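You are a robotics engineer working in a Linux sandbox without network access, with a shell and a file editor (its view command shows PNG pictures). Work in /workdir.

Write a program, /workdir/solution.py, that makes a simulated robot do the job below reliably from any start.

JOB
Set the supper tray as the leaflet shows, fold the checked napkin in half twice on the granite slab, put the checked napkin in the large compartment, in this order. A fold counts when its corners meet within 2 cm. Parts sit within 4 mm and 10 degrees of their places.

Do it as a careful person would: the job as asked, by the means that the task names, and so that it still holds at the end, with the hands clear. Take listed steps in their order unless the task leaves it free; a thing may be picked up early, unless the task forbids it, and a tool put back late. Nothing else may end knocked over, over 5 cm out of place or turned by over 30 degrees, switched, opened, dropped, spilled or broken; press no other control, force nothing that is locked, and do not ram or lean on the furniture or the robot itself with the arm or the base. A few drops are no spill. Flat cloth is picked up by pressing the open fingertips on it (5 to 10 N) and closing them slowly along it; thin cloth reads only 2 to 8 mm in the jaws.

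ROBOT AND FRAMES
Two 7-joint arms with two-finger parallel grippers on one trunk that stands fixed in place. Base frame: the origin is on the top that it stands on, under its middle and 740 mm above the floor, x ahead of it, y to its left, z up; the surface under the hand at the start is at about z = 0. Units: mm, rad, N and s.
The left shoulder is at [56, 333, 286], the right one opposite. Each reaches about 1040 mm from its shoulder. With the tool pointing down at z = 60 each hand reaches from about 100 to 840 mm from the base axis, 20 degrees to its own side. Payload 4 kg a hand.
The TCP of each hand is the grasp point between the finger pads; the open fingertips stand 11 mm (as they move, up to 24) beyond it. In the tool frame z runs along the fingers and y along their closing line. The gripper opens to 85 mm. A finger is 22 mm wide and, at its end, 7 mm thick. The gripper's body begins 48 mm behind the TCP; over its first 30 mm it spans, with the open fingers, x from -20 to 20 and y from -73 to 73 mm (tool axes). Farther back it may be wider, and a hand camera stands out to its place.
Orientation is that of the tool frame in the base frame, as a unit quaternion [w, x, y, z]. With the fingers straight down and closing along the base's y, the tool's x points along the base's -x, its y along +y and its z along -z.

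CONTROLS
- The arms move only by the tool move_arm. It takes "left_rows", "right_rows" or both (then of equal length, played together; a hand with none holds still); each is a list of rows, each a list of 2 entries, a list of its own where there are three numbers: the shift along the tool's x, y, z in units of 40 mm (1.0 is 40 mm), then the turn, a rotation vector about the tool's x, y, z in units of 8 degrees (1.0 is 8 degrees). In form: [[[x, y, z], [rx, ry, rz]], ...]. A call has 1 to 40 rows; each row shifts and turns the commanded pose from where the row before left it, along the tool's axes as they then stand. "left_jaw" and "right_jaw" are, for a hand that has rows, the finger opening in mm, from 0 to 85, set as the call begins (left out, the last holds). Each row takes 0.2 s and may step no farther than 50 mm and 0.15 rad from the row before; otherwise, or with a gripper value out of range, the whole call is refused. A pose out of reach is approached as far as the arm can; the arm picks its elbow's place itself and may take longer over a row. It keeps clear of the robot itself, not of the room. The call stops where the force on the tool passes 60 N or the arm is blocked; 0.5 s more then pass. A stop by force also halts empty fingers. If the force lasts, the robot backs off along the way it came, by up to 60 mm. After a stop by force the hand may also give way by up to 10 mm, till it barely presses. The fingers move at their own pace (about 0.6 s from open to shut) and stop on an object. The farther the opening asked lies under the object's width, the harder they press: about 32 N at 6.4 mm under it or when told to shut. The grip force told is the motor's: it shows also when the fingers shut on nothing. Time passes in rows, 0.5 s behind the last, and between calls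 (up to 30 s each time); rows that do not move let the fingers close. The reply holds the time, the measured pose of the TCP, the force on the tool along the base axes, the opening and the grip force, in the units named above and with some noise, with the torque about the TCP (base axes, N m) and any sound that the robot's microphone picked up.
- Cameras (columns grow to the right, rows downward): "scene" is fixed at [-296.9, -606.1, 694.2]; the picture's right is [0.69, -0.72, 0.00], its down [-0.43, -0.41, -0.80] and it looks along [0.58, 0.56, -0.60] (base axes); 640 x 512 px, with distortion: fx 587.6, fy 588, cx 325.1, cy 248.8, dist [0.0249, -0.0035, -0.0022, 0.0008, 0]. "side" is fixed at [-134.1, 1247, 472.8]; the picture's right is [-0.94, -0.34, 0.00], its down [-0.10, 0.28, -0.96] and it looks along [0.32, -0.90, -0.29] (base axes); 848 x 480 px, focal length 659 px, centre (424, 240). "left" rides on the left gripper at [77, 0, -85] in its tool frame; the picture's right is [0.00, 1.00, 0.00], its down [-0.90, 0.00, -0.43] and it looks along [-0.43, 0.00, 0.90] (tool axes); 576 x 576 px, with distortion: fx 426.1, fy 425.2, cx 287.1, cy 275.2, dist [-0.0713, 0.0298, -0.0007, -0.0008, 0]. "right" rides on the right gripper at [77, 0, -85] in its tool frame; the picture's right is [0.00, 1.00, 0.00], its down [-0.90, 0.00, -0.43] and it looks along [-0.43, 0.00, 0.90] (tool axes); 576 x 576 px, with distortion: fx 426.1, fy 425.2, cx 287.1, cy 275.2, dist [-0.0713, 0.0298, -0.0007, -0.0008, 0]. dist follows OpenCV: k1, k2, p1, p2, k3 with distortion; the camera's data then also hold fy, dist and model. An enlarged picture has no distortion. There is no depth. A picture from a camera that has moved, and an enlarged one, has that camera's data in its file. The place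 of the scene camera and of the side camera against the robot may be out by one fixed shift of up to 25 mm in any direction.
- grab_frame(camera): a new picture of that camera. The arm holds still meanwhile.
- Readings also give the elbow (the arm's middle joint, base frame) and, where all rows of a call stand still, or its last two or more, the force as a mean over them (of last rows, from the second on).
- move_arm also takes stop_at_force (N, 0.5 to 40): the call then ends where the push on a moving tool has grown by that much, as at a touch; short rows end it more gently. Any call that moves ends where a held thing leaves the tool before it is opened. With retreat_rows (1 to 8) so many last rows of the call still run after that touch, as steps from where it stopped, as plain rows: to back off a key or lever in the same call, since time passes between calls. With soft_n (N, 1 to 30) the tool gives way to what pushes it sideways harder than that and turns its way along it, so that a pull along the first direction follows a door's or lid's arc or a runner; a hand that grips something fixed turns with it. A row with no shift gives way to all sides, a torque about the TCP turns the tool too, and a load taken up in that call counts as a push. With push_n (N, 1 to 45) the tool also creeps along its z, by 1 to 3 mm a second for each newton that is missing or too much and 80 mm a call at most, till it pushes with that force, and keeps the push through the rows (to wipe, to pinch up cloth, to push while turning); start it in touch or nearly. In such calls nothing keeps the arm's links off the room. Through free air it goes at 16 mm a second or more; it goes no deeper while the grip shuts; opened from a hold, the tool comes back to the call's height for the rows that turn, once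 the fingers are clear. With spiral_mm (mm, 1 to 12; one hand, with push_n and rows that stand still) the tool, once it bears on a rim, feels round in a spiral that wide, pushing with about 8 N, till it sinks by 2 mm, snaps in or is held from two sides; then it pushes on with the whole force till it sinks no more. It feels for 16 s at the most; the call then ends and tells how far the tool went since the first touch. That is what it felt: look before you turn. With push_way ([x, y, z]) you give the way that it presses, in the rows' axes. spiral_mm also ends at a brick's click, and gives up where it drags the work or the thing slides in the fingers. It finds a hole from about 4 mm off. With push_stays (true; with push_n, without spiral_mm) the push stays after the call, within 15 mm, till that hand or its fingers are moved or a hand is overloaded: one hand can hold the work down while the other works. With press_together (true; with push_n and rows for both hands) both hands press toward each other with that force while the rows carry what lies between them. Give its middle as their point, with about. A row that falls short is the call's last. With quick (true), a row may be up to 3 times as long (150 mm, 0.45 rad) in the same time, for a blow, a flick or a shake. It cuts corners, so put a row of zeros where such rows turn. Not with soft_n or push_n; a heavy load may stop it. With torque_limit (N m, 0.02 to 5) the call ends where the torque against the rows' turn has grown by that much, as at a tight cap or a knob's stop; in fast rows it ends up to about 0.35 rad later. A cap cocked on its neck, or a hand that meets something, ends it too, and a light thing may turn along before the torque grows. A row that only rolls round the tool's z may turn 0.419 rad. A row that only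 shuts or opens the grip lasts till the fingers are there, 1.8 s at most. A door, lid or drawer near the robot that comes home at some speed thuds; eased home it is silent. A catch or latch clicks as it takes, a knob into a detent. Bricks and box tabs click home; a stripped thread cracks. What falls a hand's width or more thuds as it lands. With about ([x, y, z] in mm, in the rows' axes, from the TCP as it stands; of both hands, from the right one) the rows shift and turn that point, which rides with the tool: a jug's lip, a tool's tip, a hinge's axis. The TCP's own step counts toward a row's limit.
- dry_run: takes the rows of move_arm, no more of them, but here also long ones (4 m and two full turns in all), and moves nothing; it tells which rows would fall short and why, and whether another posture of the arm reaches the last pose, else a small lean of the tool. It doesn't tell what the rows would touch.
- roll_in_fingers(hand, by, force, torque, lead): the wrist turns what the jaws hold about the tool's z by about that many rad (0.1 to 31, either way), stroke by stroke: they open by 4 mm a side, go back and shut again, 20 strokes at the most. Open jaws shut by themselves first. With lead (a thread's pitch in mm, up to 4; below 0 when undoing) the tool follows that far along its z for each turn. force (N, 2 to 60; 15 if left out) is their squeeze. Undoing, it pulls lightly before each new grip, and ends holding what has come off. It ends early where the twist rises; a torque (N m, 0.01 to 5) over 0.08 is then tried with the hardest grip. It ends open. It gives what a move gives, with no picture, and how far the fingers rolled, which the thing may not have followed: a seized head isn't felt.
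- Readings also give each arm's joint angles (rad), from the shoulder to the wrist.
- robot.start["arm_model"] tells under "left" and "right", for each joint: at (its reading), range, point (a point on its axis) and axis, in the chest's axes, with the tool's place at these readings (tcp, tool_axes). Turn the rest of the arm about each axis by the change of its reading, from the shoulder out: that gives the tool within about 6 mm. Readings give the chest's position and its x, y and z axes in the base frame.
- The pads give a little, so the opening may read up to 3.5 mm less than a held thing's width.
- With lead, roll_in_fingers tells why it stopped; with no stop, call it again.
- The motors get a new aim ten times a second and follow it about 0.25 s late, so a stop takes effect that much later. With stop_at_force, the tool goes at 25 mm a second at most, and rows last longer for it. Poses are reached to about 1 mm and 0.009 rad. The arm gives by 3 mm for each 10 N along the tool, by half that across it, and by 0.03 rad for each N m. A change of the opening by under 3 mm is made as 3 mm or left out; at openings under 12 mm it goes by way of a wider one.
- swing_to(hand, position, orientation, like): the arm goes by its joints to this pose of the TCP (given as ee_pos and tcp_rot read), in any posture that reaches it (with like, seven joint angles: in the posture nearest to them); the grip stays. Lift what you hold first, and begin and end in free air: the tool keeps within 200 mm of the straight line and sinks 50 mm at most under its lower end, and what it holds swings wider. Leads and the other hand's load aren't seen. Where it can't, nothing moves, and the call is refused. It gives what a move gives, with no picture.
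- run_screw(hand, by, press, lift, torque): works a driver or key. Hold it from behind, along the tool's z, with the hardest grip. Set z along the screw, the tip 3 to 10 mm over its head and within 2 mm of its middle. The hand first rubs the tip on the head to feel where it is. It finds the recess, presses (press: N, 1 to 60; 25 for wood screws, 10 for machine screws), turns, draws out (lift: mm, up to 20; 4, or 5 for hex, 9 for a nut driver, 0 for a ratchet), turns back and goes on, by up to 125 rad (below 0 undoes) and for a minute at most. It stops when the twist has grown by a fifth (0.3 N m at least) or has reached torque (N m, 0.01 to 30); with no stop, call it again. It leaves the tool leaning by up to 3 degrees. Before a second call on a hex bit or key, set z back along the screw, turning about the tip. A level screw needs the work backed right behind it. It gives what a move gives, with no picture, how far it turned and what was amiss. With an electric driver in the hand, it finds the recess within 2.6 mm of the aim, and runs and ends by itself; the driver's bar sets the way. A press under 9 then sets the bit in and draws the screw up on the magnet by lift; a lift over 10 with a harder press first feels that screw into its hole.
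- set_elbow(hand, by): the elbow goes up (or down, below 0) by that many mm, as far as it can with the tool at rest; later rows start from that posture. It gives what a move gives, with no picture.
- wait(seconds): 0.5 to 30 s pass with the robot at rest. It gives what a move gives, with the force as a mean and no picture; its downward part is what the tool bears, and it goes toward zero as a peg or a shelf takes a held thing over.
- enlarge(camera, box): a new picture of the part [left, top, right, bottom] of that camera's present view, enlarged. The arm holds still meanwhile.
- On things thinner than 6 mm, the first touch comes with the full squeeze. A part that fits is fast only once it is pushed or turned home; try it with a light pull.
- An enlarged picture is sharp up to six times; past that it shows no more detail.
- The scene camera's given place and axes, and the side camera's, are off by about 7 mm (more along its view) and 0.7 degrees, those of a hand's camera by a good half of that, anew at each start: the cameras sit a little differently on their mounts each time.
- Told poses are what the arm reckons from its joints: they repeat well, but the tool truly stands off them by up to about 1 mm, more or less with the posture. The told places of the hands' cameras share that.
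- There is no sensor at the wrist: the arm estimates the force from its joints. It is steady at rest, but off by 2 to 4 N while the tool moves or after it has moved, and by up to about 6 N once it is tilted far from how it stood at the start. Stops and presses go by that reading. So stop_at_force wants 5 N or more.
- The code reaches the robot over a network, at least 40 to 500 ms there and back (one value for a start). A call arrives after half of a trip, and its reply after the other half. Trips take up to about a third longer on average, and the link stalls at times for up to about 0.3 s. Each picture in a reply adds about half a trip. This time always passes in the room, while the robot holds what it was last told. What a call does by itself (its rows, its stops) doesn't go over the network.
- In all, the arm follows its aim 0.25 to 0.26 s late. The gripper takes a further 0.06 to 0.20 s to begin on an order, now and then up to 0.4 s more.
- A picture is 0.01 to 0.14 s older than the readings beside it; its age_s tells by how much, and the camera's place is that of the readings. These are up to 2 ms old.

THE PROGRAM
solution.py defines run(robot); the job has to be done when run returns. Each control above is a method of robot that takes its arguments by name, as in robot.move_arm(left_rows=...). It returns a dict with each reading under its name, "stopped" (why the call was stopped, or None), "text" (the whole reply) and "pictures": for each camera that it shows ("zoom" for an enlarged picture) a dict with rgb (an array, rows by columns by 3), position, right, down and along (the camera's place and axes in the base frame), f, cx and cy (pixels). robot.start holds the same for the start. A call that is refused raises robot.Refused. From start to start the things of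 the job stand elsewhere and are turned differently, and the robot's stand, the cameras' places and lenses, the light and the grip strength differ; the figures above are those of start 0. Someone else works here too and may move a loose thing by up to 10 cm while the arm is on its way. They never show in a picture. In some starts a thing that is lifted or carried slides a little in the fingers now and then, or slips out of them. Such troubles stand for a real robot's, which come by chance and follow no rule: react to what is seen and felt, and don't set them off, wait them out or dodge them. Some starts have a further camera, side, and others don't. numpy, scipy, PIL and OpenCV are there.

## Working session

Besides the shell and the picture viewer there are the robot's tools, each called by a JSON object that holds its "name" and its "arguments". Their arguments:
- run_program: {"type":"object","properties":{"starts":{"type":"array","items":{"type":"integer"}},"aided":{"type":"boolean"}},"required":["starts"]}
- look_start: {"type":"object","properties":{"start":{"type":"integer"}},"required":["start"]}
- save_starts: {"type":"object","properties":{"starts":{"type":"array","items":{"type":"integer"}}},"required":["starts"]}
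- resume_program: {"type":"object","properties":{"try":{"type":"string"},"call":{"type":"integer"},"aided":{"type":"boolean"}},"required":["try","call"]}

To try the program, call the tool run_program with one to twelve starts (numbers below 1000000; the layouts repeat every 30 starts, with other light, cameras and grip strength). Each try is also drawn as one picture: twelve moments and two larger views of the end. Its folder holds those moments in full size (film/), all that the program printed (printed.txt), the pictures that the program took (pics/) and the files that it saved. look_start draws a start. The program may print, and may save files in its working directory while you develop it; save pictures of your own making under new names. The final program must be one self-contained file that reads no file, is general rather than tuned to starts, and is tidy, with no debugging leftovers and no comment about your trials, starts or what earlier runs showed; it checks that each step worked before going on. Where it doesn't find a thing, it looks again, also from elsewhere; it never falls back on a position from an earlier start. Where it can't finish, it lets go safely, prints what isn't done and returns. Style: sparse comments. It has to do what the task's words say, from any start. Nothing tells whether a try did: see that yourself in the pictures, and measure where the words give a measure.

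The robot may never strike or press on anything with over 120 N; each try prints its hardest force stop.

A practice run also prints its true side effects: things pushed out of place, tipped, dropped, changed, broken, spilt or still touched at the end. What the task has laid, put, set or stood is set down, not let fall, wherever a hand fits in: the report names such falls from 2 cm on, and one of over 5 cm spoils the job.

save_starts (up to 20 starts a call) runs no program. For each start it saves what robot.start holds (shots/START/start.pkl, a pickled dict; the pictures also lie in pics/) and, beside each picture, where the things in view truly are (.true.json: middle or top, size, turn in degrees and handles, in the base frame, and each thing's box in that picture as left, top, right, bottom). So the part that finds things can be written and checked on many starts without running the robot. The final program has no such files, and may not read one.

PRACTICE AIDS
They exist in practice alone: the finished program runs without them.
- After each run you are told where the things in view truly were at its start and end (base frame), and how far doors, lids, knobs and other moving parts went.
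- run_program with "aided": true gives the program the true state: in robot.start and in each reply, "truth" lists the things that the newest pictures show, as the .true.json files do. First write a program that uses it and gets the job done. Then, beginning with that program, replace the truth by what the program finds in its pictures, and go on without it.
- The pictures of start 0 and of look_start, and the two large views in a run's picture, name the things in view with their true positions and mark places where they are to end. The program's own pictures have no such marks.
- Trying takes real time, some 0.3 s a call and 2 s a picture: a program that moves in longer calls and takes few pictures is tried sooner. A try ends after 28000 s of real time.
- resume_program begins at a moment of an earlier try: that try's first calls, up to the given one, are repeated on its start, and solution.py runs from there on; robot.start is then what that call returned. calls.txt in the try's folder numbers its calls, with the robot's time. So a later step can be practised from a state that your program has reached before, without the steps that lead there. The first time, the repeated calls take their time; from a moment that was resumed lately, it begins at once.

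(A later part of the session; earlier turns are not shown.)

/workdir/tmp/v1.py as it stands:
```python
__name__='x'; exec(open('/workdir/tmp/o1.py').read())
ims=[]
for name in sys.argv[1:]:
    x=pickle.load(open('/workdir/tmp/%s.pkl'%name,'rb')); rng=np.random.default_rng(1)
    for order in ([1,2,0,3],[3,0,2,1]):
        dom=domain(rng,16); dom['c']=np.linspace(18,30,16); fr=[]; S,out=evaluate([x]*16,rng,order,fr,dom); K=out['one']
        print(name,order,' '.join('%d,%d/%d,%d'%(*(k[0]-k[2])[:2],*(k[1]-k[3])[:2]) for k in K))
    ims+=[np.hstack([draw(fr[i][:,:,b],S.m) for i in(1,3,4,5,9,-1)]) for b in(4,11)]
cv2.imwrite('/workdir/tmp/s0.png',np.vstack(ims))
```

```bash
cd /workdir; cat dev/f_table.py; cat dev/z0.py dev/z5.py dev/z6.py dev/v1.py; cat tmp/build5.sh; cat dev/xp.py
```

```text
class Table:
    """The two hands and what is known of the things on the table."""

    def __init__(self, robot):
        self.room, readings = Room(), dict(robot.start)
        self.hands = [Hand(robot, readings, self.room, side) for side in ("left", "right")]
        self.parts = make_parts()
        self.slab = None

    def nearest(self, point):
        return sorted(self.hands, key=lambda hand: norm((hand.chain.base - point)[:2]))

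    def use(self, hand):
        """Parks the other hand; at first use, learns from the tray how the camera sits."""
        for other in self.hands:
            if other is not hand:
                other.park()
        if self.room.tray is None or hand.calibrated:
            return []
        middle = at(self.room.tray, 12)
        yaws = heading(hand.chain.base - middle) + np.arange(-40, 41, 20)
        views = [hand.look_at(middle, distance, yaws + turned, raise_by=6)
                 for turned, distance in ((-90, 440), (0, 320), (90, 440))]
        place, mount, share = fit_tray([self.bare(view) for view in views], self.room.tray, hand.mount,
                                       (10, 10, 1.5, *MOUNT_GIVE))
        if share < 0.7:
            raise Trouble("the tray doesn't show where it was seen")
        self.note_tray(place)
        hand.mount, hand.calibrated = mount, True
        return views

    def bare(self, view):
        """The view without the parts on the tray."""
        view = copy(view)
        view.free = view.free.copy()
        for part in self.parts:
            if part.pose and self.room.level(part.pose[0]):
                view.hide(part.body())
        return view

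    def overview(self, offset=0):
        views = []
        for hand in self.hands:
            for other in self.hands:
                if other is not hand:
                    other.park()
            for bearing in offset + np.array([-55, 0, 55]):
                with suppress(Trouble):
                    views.append(hand.look_at(at(hand.chain.base + 370 * way(bearing), 0), 620, [bearing + 180], raise_by=6))
            if hand.wood is None and any(view.hand is hand for view in views):
                hand.wood = wood_colour([view for view in views if view.hand is hand])
        return views

    def survey(self, offset):
        """Finds the tray, the leaflets, the napkin and the parts from high above."""
        room = self.room
        room.posts["unseen"] = [((400, 0), 2000, 280)]
        views = self.overview(offset)
        del room.posts["unseen"]
        fits = [fit_tray([min(views, key=lambda view: norm(view.position - at(guess, 0)))], guess, np.zeros(6), (10, 10, 2))
                for guess in spot_tray(views)[:3]]
        room.tray = max(fits, key=lambda fit: fit[2])[0]
        room.leaflets, self.slab = spot_leaflets(views, room.tray), spot_napkin(views)
        if self.slab is None or not room.leaflets:
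            raise Trouble("the napkin or the leaflet wasn't found")
        self.hands = self.nearest(room.on_tray((0, 100)))
        views += self.use(self.hands[0])
        for view in views:
            view.seat(view.hand.mount)
        room.leaflets = spot_leaflets([view for view in views if view.hand.calibrated], room.tray, room.leaflets)
        for part in self.parts:
            self.search(part, views)
        room.clutter = spot_clutter(views, room, self.slab)

    def get_bearings(self):
        for offset in (0, 20):
            with suppress(Trouble):
                return self.survey(offset)
        self.survey(-20)

    def note(self, part, pose):
        part.pose = pose
        self.room.posts[part.name] = part.posts()

    def note_tray(self, place):
        for part in self.parts:
            if part.placed:
                self.note(part, (part.pose[0] + self.place_of(part, place) - self.place_of(part), part.pose[1]))
        self.room.tray = place

    def search(self, part, views, fallen=False):
        pose, share = find_part(views, part, self.room, None, fallen)
        if share < 0.5:
            raise Trouble(f"the {part.name} wasn't found")
        self.note(part, pose)

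    def notice(self, view, part, sought=True):
        """Brings the part's pose up to date; False if the picture doesn't show it."""
        if not sought and view.sample(part.body()[None], view.free).mean() < 0.9:
            return False
        fits = [fit_part(view, part, part.pose, (4, 4, 0, 0, 0, 3))]
        if fits[0][1] < 0.8:
            fits.append(find_part([view], part, self.room, part.pose[0], sought))
            fits.append(fit_leaning(view, part, fits[0][0], self.room) if sought else (None, 0.0))
        pose, share = max(fits, key=lambda fit: fit[1])
        if share < (0.55 if sought else 0.7):
            return False
        self.note(part, part.turned(view, pose))
        return True

    def look_for(self, part):
        """Looks at the part from above, and farther round if it has gone."""
        for distance in (330, 480, None, 330):
            if distance is None:
                self.search(part, self.overview(12), fallen=True)
                continue
            near = norm(part.pose[0] - self.hands[0].chain.base) < 700
            hand = self.hands[0] if near else self.nearest(part.pose[0])[0]
            self.use(hand)
            view = hand.look_at(part.pose[0], distance)
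            for other in self.parts:
                if other is not part and not other.placed:
                    self.notice(view, other, sought=False)
            if self.notice(view, part):
                return
        raise Trouble(f"the {part.name} wasn't found")

    def see_tray(self, view, span):
        """The tray's place as a near picture shows it, looked for within `span` of the last."""
        view, last = self.bare(view), self.room.tray
        fits = [fit_tray([view], last + [x, y, 0], view.hand.mount, (2, 2, 0.4), (5, 3, 2))
                for x, y in product(np.linspace(-span, span, 2 + span // 3), repeat=2)]
        place, _, share = max(fits, key=lambda fit: fit[2] - 0.02 * norm(fit[0] - last))
        return place if share > 0.45 else last

    def place_of(self, part, tray=None):
        tray = self.room.tray if tray is None else tray
        if part.under:
            cup = self.parts[0]
            return cup.pose[0] + self.place_of(cup, tray) - self.place_of(cup) + (cup.top - 7) * UP
        spot = RINGS[part.name][:2] if part.name in RINGS else SPOON_PLACE
        return at(tray, TRAY_FLOOR) + turn(UP, tray[2]) @ at(spot, 0)

    def goals(self, part):
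        """The part's place, then ways to put it into the large compartment and take it anew from there."""
        yield (self.place_of(part), turn(UP, self.room.tray[2])), part.period or 30
        middle, trial = self.room.on_tray(COMPARTMENT, TRAY_FLOOR), copy(part)
        yield (middle, np.eye(3)), 30
        for yaw in range(0, 360 * part.lies, 30):
            trial.pose = middle + (part.radius + 1) * UP, turn(UP, yaw) @ part.pose[1]
            if plan_move(self.hands, trial, (middle, np.eye(3)), 30, ()):
                yield trial.pose, 360

    def take(self, move):
        """Grips the part as planned; False if it has moved or the fingers missed it."""
        hand, part = move.hand, move.part
        hand.travel(move.poses(), jaw=move.opening)
        for _ in range(3):
            before = part.pose
            if not self.notice(hand.picture(), part) or part.moved(move.start) > 9:
                return False
            if part.moved(before) < 2.5:
                break
        hover, grasp = move.poses()[:2]
        hand.move([hover])
        if not hand.move([grasp], step=5, stop_at_force=8):
            pose, share = fit_part(hand.picture(), part, part.pose, (4, 4, 0, 0, 0, 2))
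            if share > 0.4 and norm(pose[0] - part.pose[0]) < 5:
                hand.stay(jaw=0)
                if abs(hand.gap - part.width) < 4.5:
                    return True
                hand.stay(jaw=move.opening)
        hand.move([hover], step=20)
        return False

    def put(self, move):
        """Carries the part to its goal and sets it down; False if it slipped out."""
        hand, part = move.hand, move.part
        stop = hand.move(move.poses()[2:-1], step=20)
        part.pose = compose(hand.pose, move.hold)
        if hand.gap < part.width - 4.5:
            self.note(part, (at(part.pose[0], self.room.level(part.pose[0])), upright(part.pose[1])))
            hand.back_off(move.opening, 70)
            self.note_tray(self.see_tray(hand.look_at(at(self.room.tray, 12), 400), 14))
            return False
        goal = at(part.pose[0], move.goal[0][2] if part.lies else self.room.level(part.pose[0])), part.pose[1]
        if not stop:
            view = hand.picture()
            give = (4, 1.5, 1.5 if isinstance(part, Spoon) else 4, 1, 3 if isinstance(part, Cup) else 1.5, 1)
            pose, share = fit_part(view, part, part.pose, give, hand.pose)
            if share > 0.4:
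                part.pose, move.hold = pose, compose(inverse(hand.pose), pose)
            shift = self.place_of(part, self.see_tray(view, 3)) - self.place_of(part)
            goal = move.goal[0] + shift + part.bias, move.goal[1]
        seat = move.tool_at(goal)
        if not stop:
            hand.move([raised(seat, 15)], step=10, settle=1)
        hand.move([raised(seat, -5)], step=2, stop_at_force=6)
        if hand.pose[0][2] - seat[0][2] > 4.5 and not stop and not isinstance(part, Spoon):
            hand.stay(3, push_n=8, spiral_mm=3, push_way=(hand.pose[1].T @ -UP).tolist())
        self.note(part, goal)
        hand.back_off(part.width + 16, part.top - part.tips + 28)
        return norm(goal[0] - self.place_of(part)) < 15

    def sits(self, hand, part):
        """Whether the part is seen in its place. Nothing guides the spoon, so its aim is corrected."""
        loose = isinstance(part, Spoon)
        view = hand.look_at((2 * self.place_of(part) + at(self.room.tray, 0)) / 3, 320)
        self.note_tray(self.see_tray(view, 10))
        pose, share = fit_part(view, part, (self.place_of(part), part.pose[1]), (4, 4, 0, 0, 0, 3))
        if share < 0.6:
            return False
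        self.note(part, part.turned(view, pose))
        off = pose[0] - self.place_of(part)
        twist = (heading(part.pose[1][:, 0]) - self.room.tray[2] + 60) % 120 - 60 if part.period else 0
        if loose and 2.2 < norm(off) < 6:
            part.bias = part.bias - 0.6 * off
        return norm(off) < (2.2 if loose else 2.8) and abs(twist) < 6.5

    def set_part(self, part):
        shunned, why = [], f"the {part.name} doesn't sit in its place"
        for _ in range(10):
            try:
                self.look_for(part)
                move = next(filter(None, (plan_move(self.hands, part, *goal, shunned) for goal in self.goals(part))), None)
                if move is None:
                    self.room.clutter = None
                    raise Trouble(f"no way to take the {part.name} to its place")
                self.use(move.hand)
                shunned.append((move.hand, move.tool_at(part.pose)[1]))
                if self.take(move):
                    shunned.pop()
                    part.placed = self.put(move) and self.sits(move.hand, part)
                elif part.moved(move.start) > 20:
                    shunned.pop()
            except Trouble as trouble:
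                why = trouble
            if part.placed:
                return
        raise Trouble(why)
def setup2(robot):
    for x in robot.start['truth']: TRUTH[x['name']] = x
    T = Table(robot); T.slab = np.array(TRUTH['granite slab']['top']); tray = T.slab + [-14, 370, 0]; room = T.room
    room.tray = np.array([tray[0], tray[1], -1.0]); room.leaflets = [(at(tray + [193, 46, 0], 0), -1.0), (at(tray + [193, 820, 0], 0), -1.0)]
    for p in T.parts:
        if NAMES[p.name] in TRUTH: T.note(p, tpose(p.name))
    return T
def spread(): return int(round(max(norm((a - b)[:2]) for a, b in combinations(own(), 2))))
ri = lambda x: np.round(x).astype(int).tolist()
def _note(N, tag, **k):
    if 'checked napkin' not in TRUTH: log('LOC', tag, k); return
    C = own(); k = {a: b for a, b in k.items() if b is not None}; v, w = N.inward, N.aside
    if not hasattr(N, 'order'):
        o = sorted(range(4), key=lambda i: C[i] @ v); N.order = sorted(o[:2], key=lambda i: C[i] @ w) + sorted(o[2:], key=lambda i: C[i] @ w)
    K1, K2, K3, K4 = C[N.order] @ np.array([v, w]).T
    if tag.startswith('before'):
        tr = at(TRUTH['granite slab']['top'], 0) - 193*way(-1 + 90*np.round((heading(v) + 1)/90))
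        k.update(rim=round(float((N.rim - tr) @ v), 1), jut=[x for x in ri((tr - C[N.order]) @ v) if x > -60])
    if tag == 'end': k['off'] = ri((at(TRUTH['checked napkin']['centre'], 0) - N.room.on_tray(COMPARTMENT))[:2])
    if tag in ('one', 'two', 'end'): k['size'] = ri(N.outline.size)
    one = spread() > 150
    log('LOC', tag, *(() if tag in ('flat', 'before1', 'shut1') else (ri(K1 - K3), ri(K2 - K4)) if one else (ri(K1 - K3), ri(K2 - K3), ri(K4 - K3), 'sp', spread())), 't%d' % TRUTH['checked napkin']['top_z'], k or '')
    rec(tag, K=C[N.order], **k); N.good = max(norm(K1 - K3), norm(K2 - K4)) < 35
    if tag in SHOTS and tag != 'up': TAG[0] = tag; N.hand.picture(); TAG[0] = ''
    if tag == 'up' and tag in SHOTS: zoom_at(N.hand, 'scene', N.hand.pose[0] - 80*UP, 380)
SHOTS = ('shut3', 'up')
Napkin.note = _note
_look = Napkin.look
def _look2(N, near, dist, z):
    N.table.use(N.hand); TAG[0] = 'flat' if z == CLOTH else {380: 'two', 330: 'end'}.get(dist, 'one' if z > 11.9 else 'dragged'); r = _look(N, near, dist, z); TAG[0] = ''; return r
Napkin.look = _look2
def whole(robot, steps=3):
    T = setup2(robot); N = Napkin(T)
    try:
        N.first_fold(); N.note('one')
        if not N.good and not os.environ.get('MOCK') or steps < 2: return
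        N.second_fold(); N.note('two')
        if spread() > 35 and not os.environ.get('MOCK') or steps < 3: return
        N.put_away(); N.note('end')
    except Trouble as e: log('LOC trouble', e)
if 1:
    _easiest = Hand.easiest
    def _e(H, options, gap, spare=(), margin=4.0):
        r = _easiest(H, options, gap, spare, margin)
        if r is None and len(options) < 9:
            for o in options[:1] + options[-1:]: log('LOC dbg', H.side, 'clear', [round(H.room.clearance([p], gap, spare)) for p in o[1]], 'strain', [round(H.chain.plan(o[1][:i + 1], H.joints)[1], 2) for i in range(len(o[1]))], o[1][0][0].round())
        return r
    Hand.easiest = _e
_use0 = Table.use
def _use1(T, hand):
    v = _use0(T, hand)
    if v and hand.wood is None: hand.wood = wood_colour(v)
    return v
Table.use = _use1
def run(robot):
    v = V[(start_no()//30) % len(V)]; TUNE.update(v); log('LOC variant', start_no() % 30, v); whole(robot, TUNE.get('steps', 3))
SHOTS = ()
def run(robot):
    T = setup2(robot); N = Napkin(T); n = start_no()//30; log('LOC variant', start_no() % 30)
    try:
        N.first_fold(); N.note('one')
        N.second_fold(); N.note('two')
        if spread() > 35 and not os.environ.get('MOCK'): return
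        N.swivel(N.inward, 160, 80)
        for i in range(4):
            TUNE.update(V[(n + i) % len(V)]); log('LOC variant', V[(n + i) % len(V)])
            box = at(N.outline.centre, 2); box += (125 - (box - N.rim) @ N.inward)*N.inward
            try: N.lay(box, [heading(-N.inward)])
            except Trouble as e: log('LOC trouble', e)
            N.look(box, 330, CLOTH + 4); N.note('end')
            if spread() > 35 and not os.environ.get('MOCK'): return
    except Trouble as e: log('LOC trouble', e)
V = [dict(L=0, g3=70), dict(L=1, g3=70), dict(L=1, g3=55), dict(L=2, g3=62)]
#!/bin/bash
cd /workdir; cat dev/[a-g]_*.py dev/xn.py dev/xp.py dev/z0.py $(for f in "$@"; do echo dev/$f.py; done) > solution.py
NAMES = dict(cup='soup cup', cover='soup cup cover', dish='relish dish', salt='salt pot', pepper='pepper pot', spoon='beech soup spoon')
COUNT = [0]; LAST = {}; HELD = [None]; TAG = ['']
_logged2 = Hand.call
def tpose(n):
    t = TRUTH[NAMES[n]]; return at(t['centre'], t['foot_top_z'][0]), turn(UP, t['yaw'] + 90)
def _watch(self, control, **k):
    try: r = _logged2(self, control, **k)
    except self.robot.Refused as e: log('LOC refused', control, e); raise
    COUNT[0] += 1
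    if r.get('stopped') and 'stop_at_force' not in k: log('LOC stopped', r['stopped'])
    if 'spiral_mm' in k: log('LOC spiral', [l for l in r['text'].split('\n') if 'spiral' in l or 'touch' in l or 'felt' in l])
    for n, t in TRUTH.items():
        if 'centre' not in t or n in ('empanada', 'checked napkin'): continue
        s = np.array([*t['centre'], t.get('yaw', 0), t.get('tilt', 0)], float)
        if HELD[0] and n == NAMES[HELD[0]]: pass
        elif n in LAST and (norm((s - LAST[n])[:3]) > 2.5 or s[4] - LAST[n][4] > 3): log('LOC moved', n, LAST[n], s, 'call', COUNT[0], control, self.pose[0])
        LAST[n] = s
    return r
Hand.call = _watch
_picture = Hand.picture
def _tagged(self):
    v = _picture(self)
    with open('views.pkl', 'ab') as f: pickle.dump(dict(tag=TAG[0], call=COUNT[0], side=self.side, pose=self.pose, gap=self.gap, mount=self.mount, wood=self.wood, truth=dict(TRUTH), tray=self.room.tray), f)
    return v
Hand.picture = _tagged
def trace(owner, name, show=None, tag=True):
    f = getattr(owner, name) if owner else globals()[name]
    def g(*a, **k):
        old = TAG[0]; part = next((x for x in a if isinstance(x, Part)), None) or next((x.part for x in a if isinstance(x, Move)), None)
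        if tag: TAG[0] = name + (' ' + part.name if part else '')
        if name == 'put': HELD[0] = part.name
        try: r = f(*a, **k)
        except Trouble as e: log('LOC trouble in', name, e); raise
        finally:
            TAG[0] = old
            if name == 'put': HELD[0] = None
        if show:
            text = show(r, part, *a)
            if text is not None: log('LOC', name, part.name if part else '', text, '#%d' % COUNT[0])
        return r
    setattr(owner, name, g) if owner else globals().__setitem__(name, g)
def err(part): return (part.pose[0] - tpose(part.name)[0]) if NAMES[part.name] in TRUTH else None
trace(Table, 'overview'); trace(Table, 'use', lambda r, p, T, h: (h.side, T.room.tray, h.mount) if r else None)
trace(Table, 'survey', lambda r, p, T, o: ([l[0] for l in T.room.leaflets], [(q.name, q.pose[0][:2]) for q in T.parts]))
trace(Table, 'look_for'); trace(Table, 'take', lambda r, p, T, m: None if r else (r, m.hand.gap, err(p))); trace(Table, 'put', lambda r, p, T, m: None if r else r)
trace(Table, 'sits', lambda r, p, T, h, _: (bool(r), 'off', (p.pose[0] - T.place_of(p))[:2], 'true', NAMES[p.name] in TRUTH and (tpose(p.name)[0] - T.place_of(p, np.array([*TRUTH['supper tray']['centre'][:2], TRUTH['supper tray']['yaw'] + 90])), TRUTH[NAMES[p.name]]['tilt'], TRUTH[NAMES[p.name]]['yaw'])))
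trace(Table, 'see_tray', lambda r, p, T, v, span: r - T.room.tray if norm(r - T.room.tray) > 3 or norm(r - T.room.tray) == 0 else None, False)
trace(Hand, 'travel', None, False)
trace(None, 'plan_move', lambda r, p, *a: None if r else 'none')
```

```bash
cd /workdir; cat dev/xn.py; cat tmp/mock.py; cat tmp/chk.sh tmp/r1.sh; cat tmp/tagm.py; ls runs | tail -30; ls runs/051_start*/ | head -30
```

```text
import os, time, pickle
from itertools import combinations
np.set_printoptions(precision=1, suppress=True, linewidth=200)
LOG = open('log.txt', 'a')
def log(*a): print(*a, file=LOG, flush=True)
def start_no(): return int(os.getcwd().split('start')[-1].split('_')[0])
_call = Hand.call
TRUTH = {}
def _logged(self, control, **k):
    t = time.time()
    r = _call(self, control, **k); h = self.side
    for x in r.get('truth', []): TRUTH[x['name']] = x
    if h+'_ee_pos' in r:
        known = ('_ee_pos','_tcp_rot','_ft_force','_torque','_finger_gap','_grasp_force','_joint angles','_elbow','chest','time','joints allow','mean force','stops so far')
        extra = [l[:200] for l in r['text'].split('\n') if not any(x in l.split(':')[0] for x in known)]
        log('%.1f' % r['time'], control, h, {a: (len(v) if 'rows' in a and not isinstance(v, int) else v) for a, v in k.items() if a not in ('hand','position','orientation','like')}, '->', r[h+'_ee_pos'], 'F', r[h+'_ft_force'], 'T', r[h+'_torque'], 'gap', r[h+'_finger_gap'], r[h+'_grasp_force'], 'q', np.round(r[h+'_joint angles'], 2).tolist(), extra or '', 'real %.1f' % (time.time()-t))
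    return r
Hand.call = _logged
def zoom_at(H, cam, P, size):
    c = H.robot.start['pictures'][cam]
    d = np.array(P, float) - c['position']; z = d @ c['along']
    u, v = c['cx'] + c['f']*(d @ c['right'])/z, c['cy'] + c['f']*(d @ c['down'])/z
    h, w = c['rgb'].shape[:2]; a = min(w/2, size/2*c['f']/z); b = a*h/w
    u = np.clip(u, a, w-a); v = np.clip(v, b, h-b)
    return H.call('enlarge', camera=cam, box=[int(x) for x in (u-a, v-b, u+a, v+b)])['pictures']['zoom']
def own(): return np.array(TRUTH['checked napkin']['own_corners'])
def setup(robot, sides=('right',)):
    for x in robot.start['truth']: TRUTH[x['name']] = x
    slab = np.array(TRUTH['granite slab']['top']); tray = slab + [-14, 370, 0]
    room = Room(); room.tray = np.array([tray[0], tray[1], -1.0]); room.leaflets = [(at(np.array(TRUTH['leaflet']['centre']) - [96, -2, 0], 0), -1.0, 212) if 'leaflet' in TRUTH else (at(tray + [193, 46, 0], 0), -1.0, 232), (at(tray + [193, 820, 0], 0), -1.0, 235)]
    for n, r, h in (('soup cup', 42, 68), ('soup cup cover', 42, 34), ('salt pot', 17, 54), ('pepper pot', 17, 54), ('relish dish', 26, 32)):
        if n in TRUTH: room.posts[n] = [(TRUTH[n]['centre'][:2], r, h)]
    rd = dict(robot.start); hands = {s: Hand(robot, rd, room, s) for s in ('left', 'right')}
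    L = hands['left']; L.travel([L.cartesian([118, 420, 350, 0, 0, 0])])
    H = hands['right']; b = heading(H.chain.base - tray)
    views = [H.look_at(at(tray, 12), 440, [b + o + d for d in (0, -20, 20, -40, 40)], raise_by=6) for o in (-80, 0, 80)]
    room.tray, H.mount, q = fit_tray(views, room.tray, H.mount, True)
    log('calibrated', room.tray, H.mount.round(2).tolist(), q)
    pickle.dump(H.mount, open('mount.pkl', 'wb'))
    return hands, slab
def look_cloth(H, near, dist, tag, z=9.5):
    V = H.look_at(at(near, z), dist, [89, 179, 269, 359]); O = see_napkin(V, at(near, z))
    log('PIC', tag, 'size', O.size, 'whole', O.whole)
    return O
class Fr:
    def __init__(s, K1, u, v, order): s.K1, s.u, s.v, s.order = at(K1, 0), u, v, list(order)
    def P(s, a, b): return s.K1 + a*s.u + b*s.v
    def n(s, f): return np.sin(np.radians(f))*s.u + np.cos(np.radians(f))*s.v
    def hd(s, f): return heading(s.n(f))
    def note(s, tag):
        t = TRUTH['checked napkin']; c = own()[s.order]
        L = np.array([[round((k - s.K1) @ s.u), round((k - s.K1) @ s.v), k[2]] for k in c]).astype(int)
        log('LOC', tag, L.tolist(), 'top', int(t['top_z']), t['lies_open'], (L[0]-L[2])[:2].tolist(), (L[1]-L[3])[:2].tolist(), 'sp', int(max(norm(a-b) for a, b in combinations(c, 2)))); return c
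def track5(pts, flip, z0):
    out = []
    for p, h, hd, t, *r in pts:
        R = turn(np.cross(UP, way(hd)), t) @ turn(way(hd), r[0] if r else 0) @ tool(hd + flip)
        out.append((at(p, z0 + h) - TIP*R[:, 2], R))
    return out
def rollpath(F, g, end, D, phi1, h, k, last, tilt, t0=0, tend=30, roll=0, rise=45, hend=12, hd0=0):
    D0 = norm(at(end - g, 0)); f0 = np.degrees(np.arctan2((end-g) @ F.u, (end-g) @ F.v))
    pts = [(g, 0, F.hd(hd0), t0, roll), (g + 0.3*rise*F.n(0), 0.6*rise, F.hd(hd0*0.7 + k*phi1*0.3), t0 + (tilt-t0)*0.6, roll*0.6), (g + 0.9*rise*F.n(phi1/2), rise, F.hd(hd0*0.3 + k*phi1*0.7), tilt, roll*0.3), (g + D*F.n(phi1), 30 + (h-20), F.hd(k*phi1), tilt)]
    for s in np.linspace(0, 1, 7)[1:]:
        f = phi1 + (f0-phi1)*s
        pts.append((g + (D + (D0-D)*s)*F.n(f), h if s < 0.9 else hend, F.hd(k*phi1*(1-s) + last*s), min(tilt, tend + 45*(1-s))))
    return pts
def pinch(H, pose, jaw, force=7, lift=0.0):
    p, R = pose; p = p + (TIP - reach_of_tips(jaw))*R[:, 2] + lift*UP
    H.move([(p + 2*UP, R)], step=20, jaw=jaw)
    H.stay(3, push_n=force)
    H.stay(2, push_n=force, jaw=0)
    log('pinched', H.gap)
def release(H, v, kind, z0, opening=22):
    H.stay(1, jaw=opening)
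    p, R = H.pose
    if kind == 0:
        H.move([(p + 8*UP - 12*R[:, 2], R), (p - 25*R[:, 2] + 70*UP, R)], step=25)
    else:
        low = (hand_points(int(opening))[:40*3] @ R.T + p)[:, 2].min()
        low = (hand_points(int(opening)) @ R.T + p)[:, 2].min()
        p = p + (z0 + 1.5 - low)*UP
        H.move([(p, R), (p + kind*v, R), (p + (kind + 10)*v + 70*UP, R)], step=12)
import json
def rec(kind, **k):
    with open('rec.jsonl', 'a') as f: print(json.dumps(dict(kind=kind, **k), default=lambda x: np.round(np.asarray(x, float), 1).tolist()), file=f)
def loc(F): return np.array([[(k - F.K1) @ F.u, (k - F.K1) @ F.v, k[2]] for k in own()[F.order]])
def roll2(F, g, end, D, P):
    phi, h, k, last, tilt, rise, hd0 = (P[x] for x in 'phi h k last tilt rise hd0'.split()); t0 = P.get('t0', 0)
    D0 = norm(at(end - g, 0)); f0 = np.degrees(np.arctan2((end-g) @ F.u, (end-g) @ F.v)); y1 = k*phi - hd0
    pts = [(g, 0, F.hd(hd0), t0), (g + 0.3*rise*F.n(hd0), 0.6*rise, F.hd(hd0*0.7 + y1*0.3), t0 + (tilt-t0)*0.6), (g + 0.9*rise*F.n((phi + hd0)/2), rise, F.hd(hd0*0.3 + y1*0.7), tilt), (g + D*F.n(phi), 10 + h, F.hd(y1), tilt, P['roll']*0.5)]
    for s in np.linspace(0, 1, 7)[1:]:
        f = phi + (f0-phi)*s; b = np.sin(np.pi*s)
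        pts.append((g + (D + (D0-D)*s + P['bulge']*b)*F.n(f), h if s < 0.9 else P.get('hend', 12), F.hd(k*phi*(1-s) + last*s - hd0 + P['ymid']*b), min(tilt, P.get('tend', 30) + 45*(1-s)), P['roll']*(b if s > 0.5 else 0.5 + b/2)))
    return pts
def pinch2(H, F, inner, hd, flip, jaw, dh, force, still, ztop):
    """inner: where the inner finger's face stands."""
    n = way(hd); tl = lambda g: -np.degrees(np.arcsin(min(dh/max(g, 14), 0.14)))
    p, R = track5([(inner - jaw/2*n, -dh/2, hd, tl(jaw))], flip, ztop)[0]
    p = p + (TIP - reach_of_tips(jaw))*R[:, 2]
    H.move([(p + 2*UP, R)], step=20, jaw=jaw, settle=1)
    H.stay(3, push_n=force)
    gs = [jaw] + [g for g in np.arange(jaw - 8, 13, -8)] + [0]
    for g0, g1 in zip(gs, gs[1:]):
        R = H.pose[1]
        shift = R.T @ (n*(g0 - g1)/2*still*(1 if g1 else 0.5)) - [0, 0, reach_of_tips(g1) - reach_of_tips(g0)]
        spin = R.T @ np.cross(UP, n)*(tl(g1) - tl(g0))
        H.rows([[(shift/40).tolist(), (spin/8).tolist()], STILL], jaw=g1, push_n=force)
    log('pinched', H.gap)
def feasible(H, W, gap=0):
    if os.environ.get("DBG"): log("feas", H.room.clearance(W, gap, ("table",)), H.chain.follow(H.joints[None], subdivide(H.pose, W, 40)), H.joints.round(2).tolist())
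    return H.room.clearance(W, gap, ('table',)) > 5 and H.chain.follow(H.joints[None], subdivide(H.pose, W, 40))[0] < 0.97
def errs(F, tag, **k):
    L = loc(F); log('LOC', tag, L[:, :2].round().astype(int).tolist(), 'top', int(TRUTH['checked napkin']['top_z']), (L[0]-L[2])[:2].round().astype(int).tolist(), (L[1]-L[3])[:2].round().astype(int).tolist(),
        'sp', int(max(norm((a-b)[:2]) for a, b in combinations(L, 2))), k or ''); rec(tag, K=L, **k); return L
def rub(H, p, d, force, z=10.5, jaw=0):
    d = at(d, 0); hd = heading(d)
    path = lambda f: [(at(p, z + 45 + TIP), tool(hd + f)), (at(p, z + 3 + TIP), tool(hd + f)), (at(p + d, z + TIP), tool(hd + f)), (at(p + d, z + 45 + TIP), tool(hd + f))]
    b = H.easiest([(abs(H.polar(path(f)[0])[3] - H.polar(H.pose)[3])/900, path(f)) for f in (0, 90, 180, -90)], jaw, spare=('table',))
    if b is None: log('LOC unreachable rub'); return
    W = b[1]; H.travel(W, jaw=jaw); H.move(W[1:2], step=25); H.stay(3, push_n=force); q, R = H.pose
    H.move([(q + d, R)], step=6, push_n=force, settle=1); q, R = H.pose
    H.move([(q + 45*UP, R)], step=25)
def straddle(H, pose, jaw, force):
    p, R = pose; p = p + (TIP - reach_of_tips(jaw))*R[:, 2]
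    H.move([(p + 2*UP, R)], step=20, jaw=jaw, settle=1); H.stay(3, push_n=force)
    gs = [jaw] + [g for g in np.arange(jaw - 12, 13, -12)] + [0]
    for g0, g1 in zip(gs, gs[1:]):
        H.rows([[[0, 0, -(reach_of_tips(g1) - reach_of_tips(g0))/40], [0, 0, 0]], STILL], jaw=g1, push_n=force)
    log('pinched', H.gap)
import pickle,sys,os,importlib.util,numpy as np,json,cv2,time
from scipy.spatial.transform import Rotation
spec=importlib.util.spec_from_file_location('solution','/workdir/solution.py')
os.makedirs('/workdir/tmp/mk_start%s'%sys.argv[1],exist_ok=True); os.chdir('/workdir/tmp/mk_start%s'%sys.argv[1]); open('log.txt','w').close()
S=importlib.util.module_from_spec(spec); spec.loader.exec_module(S)
class Robot:
    class Refused(Exception): pass
    def __init__(s,n):
        s.start=pickle.load(open('/workdir/shots/%d/start.pkl'%(n%30),'rb')); s.r=dict(s.start); s.ch={h:S.Chain(s.start,h) for h in('left','right')}; s.n=0
        s.t0=list({t['name']:t for c in ('right','left','scene','side') for t in json.load(open('/workdir/shots/%d/pics/000_%s.true.json'%(n%30,c)))['things']}.values()); s.held=None
        s.c=np.array([t for t in s.t0 if t['name']=='checked napkin'][0]['own_corners']); s.start['truth']=s.truth(); s.rows=0; s.mid=s.c.mean(0); s.size=np.array([161.,161.]); s.yaw=0
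    def truth(s):
        out=[dict(t) for t in s.t0]
        for t in out:
            if t['name']=='checked napkin': t['own_corners']=s.c.tolist()
        return out
    def out(s,text=""):
        s.c[:,2]=30 if os.environ.get("UP") else s.c[:,2]
        s.r.update(text=text,stopped=None,truth=s.truth()); return dict(s.r)
    def put(s,h,p,R,q):
        x,y,z,w=Rotation.from_matrix(R).as_quat(); s.r[h+'_ee_pos']=p.round(1).tolist(); s.r[h+'_tcp_rot']=[w,x,y,z]; s.r[h+'_joint angles']=q.tolist()
    def move_arm(s,**k):
        for h in('left','right'):
            if h+'_rows' not in k: continue
            p=np.array(s.r[h+'_ee_pos'])
            w,x,y,z=s.r[h+'_tcp_rot']; R=Rotation.from_quat([x,y,z,w]).as_matrix()
            W={'soup cup':5,'soup cup cover':22,'relish dish':51,'salt pot':31,'pepper pot':31,'beech soup spoon':12}
            near=min((t for t in s.t0 if t['name'] in W),key=lambda t:abs(np.linalg.norm((t['centre']-p-15*R[:,2])[:2])-39*(t['name']=='soup cup')))
            if s.held and k.get(h+'_jaw',0)>5:
                t=s.held[0]; z0=66 if 'cover' in t['name'] else 6; t['centre'][2]=z0+t['size'][2]/2; t['foot_top_z']=[z0,z0+t['size'][2]]; s.held=None; s.r[h+'_finger_gap']=k[h+'_jaw']
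            elif k.get(h+'_jaw',9)<5 and np.linalg.norm(near['centre']-p)<75:
                s.held=(near,R.T@(near['centre']-p),near['yaw']-S.heading(R[:,1])); s.r[h+'_finger_gap']=W[near['name']]
            elif h+'_jaw' in k:
                if s.r[h+'_finger_gap']>5 and k[h+'_jaw']<5: s.g=p
                if s.r[h+'_finger_gap']<5 and k[h+'_jaw']>5 and p[2]<80:
                    d=(p-s.g)[:2]; ax=int(abs(d[1])>abs(d[0])); sg=np.sign(d[ax]); c=s.c.copy()
                    if s.n<2:
                        for i in range(4):
                            if (c[i,ax]-c[:,ax].mean())*sg<0:
                                j=min((j for j in range(4) if (c[j,ax]-c[:,ax].mean())*sg>0),key=lambda j:abs(c[j,1-ax]-c[i,1-ax])); s.c[i]=c[j]
                        s.mid[ax]+=sg*81; s.size[ax]/=2
                    else: s.mid[:2]=p[:2]
                    s.n+=1
                s.r[h+'_finger_gap']=max(k[h+'_jaw'],4.0)
            w,x,y,z=s.r[h+'_tcp_rot']; R=Rotation.from_quat([x,y,z,w]).as_matrix(); q=np.array([s.r[h+'_joint angles']])
            assert 1<=len(k[h+'_rows'])<=40
            for d,r in k[h+'_rows']:
                assert np.linalg.norm(d)*40<=50*(1+2*k.get("quick",0)) and np.linalg.norm(r)*8<=8.6*(1+2*k.get("quick",0)); s.rows+=1
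                p=p+R@np.array(d)*40; R=R@Rotation.from_rotvec(np.radians(8*np.array(r))).as_matrix(); q,_,_=s.ch[h].approach(q,(p,R),3)
            if k.get('push_n') and s.r[h+'_finger_gap']>60:
                p0=np.array(s.r[h+'_ee_pos']); a=sum(r[2] for d,r in k[h+'_rows'])*-8; T=S.turn(S.UP,a); s.c=(s.c-p0)@T.T+p0+(p-p0)*[1,1,0]; s.mid=T@(s.mid-p0)+p0+(p-p0)*[1,1,0]
                s.yaw+=a
                if abs(s.yaw)>60: q4=round(s.yaw/90); s.yaw-=90*q4; s.size=s.size[::-1].copy() if q4%2 else s.size
            s.put(h,p,R,q[0])
            if s.held: t=s.held[0]; t['centre']=(p+R@s.held[1]).tolist(); t['yaw']=s.held[2]+S.heading(R[:,1])
        return s.out()
    def swing_to(s,hand,position,orientation,like):
        w,x,y,z=orientation; s.put(hand,np.array(position),Rotation.from_quat([x,y,z,w]).as_matrix(),np.array(like)); return s.out()
    def grab_frame(s,camera): return {'pictures':{camera:s.start['pictures'].get(camera)},'truth':s.truth(),'text':''}
    def enlarge(s,camera,box): return {'pictures':{'zoom':s.start['pictures'].get(camera)},'truth':s.truth(),'text':''}
R=Robot(int(sys.argv[1]))
def fake(view,near,half=270):
    ce=R.mid.copy(); sz=R.size
    O=S.Outline(ce,0,[np.array([ce+sz[k%2]*S.way(90*k)+t*S.way(90*k+90) for t in np.arange(-sz[1-k%2]+12,sz[1-k%2]-12,3)]) for k in range(4)]); O.whole=True; return O
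os.environ["MOCK"]="1"; S.see_rim=lambda v,near,n,reach:(S.at([t for t in R.t0 if t["name"]=="granite slab"][0]["top"],0)-193*n,n)
S.see_napkin=fake; S.fit_tray=lambda v,p,m,c,**k:(p,m,1.0)
t=time.time(); S.run(R); print('cpu %.1f rows %d'%(time.time()-t,R.rows),end=' ')
#!/bin/bash
cd /workdir; for s in "$@"; do ( python tmp/mock.py $s >/dev/null 2>tmp/err_$s.txt; echo "$s $(grep -h -E 'LOC (trouble|shut.|end)' tmp/mk_start$s/log.txt | cut -c5- | sed "s,\[.*t11,,;s,t11,," | tr '\n' ' ') $(tail -1 tmp/err_$s.txt)"; rm -rf tmp/mk_start$s tmp/err_$s.txt ) & while [ $(jobs -r | wc -l) -ge 2 ]; do sleep 0.2; done; done; wait
#!/bin/bash
cd /workdir; for d in runs/$1_*; do echo "${d##*start} $(grep -h -E "^LOC (variant|${2:-peeled|one|trouble})" $d/log.txt | cut -c5-200 | sed "s/, /,/g;s/'//g;s/variant //;s/: /:/g" | tr '\n' '|')"; grep -h -A12 Traceback $d/printed.txt; done
import sys,glob,pickle,cv2,numpy as np; sys.path.insert(0,'/workdir/tmp'); from mont import mont
run,cols,size=sys.argv[1],int(sys.argv[2]),int(sys.argv[3]); tags=sys.argv[4].split(','); only=sys.argv[5:]; ims=[];lb=[]
for d in sorted(glob.glob('/workdir/runs/%s_*'%run),key=lambda d:int(d.split('start')[1])):
    if only and not any(d.endswith(o) for o in only): continue
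    V=[]
    with open(d+'/views.pkl','rb') as f:
        while True:
            try: V.append(pickle.load(f))
            except EOFError: break
    P=[p for p in sorted(glob.glob(d+'/pics/*.png'),key=lambda p:int(p.split('/')[-1].split('_')[0])) if '/000_' not in p]; Hd=[p for p in P if p.endswith(('left.png','right.png'))]; Z=[p for p in P if p.endswith('zoom.png')]
    for t in tags:
        fs=[Z[int(t[1:])]] if t[0]=='#' and int(t[1:])<len(Z) else Z if t=='zoom' else [p for p,v in zip(Hd,V) if v['tag']==t]
        for p in fs:
            im=cv2.imread(p); h,w=im.shape[:2]; im=im[:,(w-h)//2:(w+h)//2] if w>h else im[:440,68:508] if t not in('shut','held','lift','c-shut') else im
            ims.append(cv2.resize(im,(size,size),interpolation=cv2.INTER_AREA)); lb.append(d.split('start')[1]+' '+t)
mont(ims,'/workdir/tmp/m1.png',cols,1,lb)
049_start12276
049_start12277
049_start12305
049_start12309
049_start12311
049_start12313
050_start12600
050_start12601
050_start12603
050_start12623
050_start12632
050_start12634
050_start12636
050_start12642
050_start12665
050_start12669
050_start12673
050_start12682
051_start12960
051_start12961
051_start12963
051_start12992
051_start12994
051_start12996
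051_start13025
051_start13029
051_start13033
051_start13057
051_start13062
051_start13073
runs/051_start12960/:
calls.txt
film
film.png
log.txt
pics
printed.txt
rec.jsonl
solution.py
views.pkl

runs/051_start12961/:
calls.txt
film
film.png
log.txt
pics
printed.txt
rec.jsonl
solution.py
views.pkl

runs/051_start12963/:
calls.txt
film
film.png
log.txt
pics
printed.txt
rec.jsonl
```

```bash
cd /workdir; grep -h "LOC stopped" runs/0{4,5}*/log.txt | cut -c1-150 | sort | uniq -c | sort -rn | head; grep -h "LOC held" runs/0{4,5}*/log.txt | grep -i stop | cut -c1-200 | head; for n in 1 2 3; do echo shut$n; grep -h "LOC shut$n" runs/04[6-9]*/log.txt runs/05*/log.txt | grep -o "'gap': [0-9.]*" | sort -k2 -n | uniq -c | awk '{printf "%s:%s ", $3, $1}'; echo; done; grep -h -c "out of reach" runs/05*/log.txt | tr '\n' ' '; grep -h "out of reach" runs/05*/log.txt | head -3 | cut -c1-500; tail -5 runs/051_start12960/calls.txt; cat runs/051_start12960/printed.txt
```

```text
     14 LOC stopped stopped in row 2 (right hand): the held thing left the tool; the commanded pose is now the measured one
      1 LOC stopped stopped in row 5 (right hand): the held thing left the tool; the commanded pose is now the measured one
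      1 LOC stopped stopped in row 3 (right hand): the held thing left the tool; the commanded pose is now the measured one
shut1
0.0:8 1.4:3 1.5:6 1.6:24 1.7:10 1.8:1 
shut2
1.9:8 2.0:22 2.1:10 2.2:3 2.3:1 
shut3
2.0:1 2.1:2 2.3:10 2.6:2 2.7:6 2.8:15 2.9:14 3.1:4 3.2:12 3.3:5 3.5:1 3.6:1 3.7:1 11.6:1 
0 0 0 0 0 0 0 0 0 0 0 0 0 0 0 0 0 0 0 0 0 0 0 0 140 281.6 s move_arm
141 282.8 s move_arm
142 287.0 s move_arm
143 289.6 s move_arm
144 289.7 s grab_frame
```

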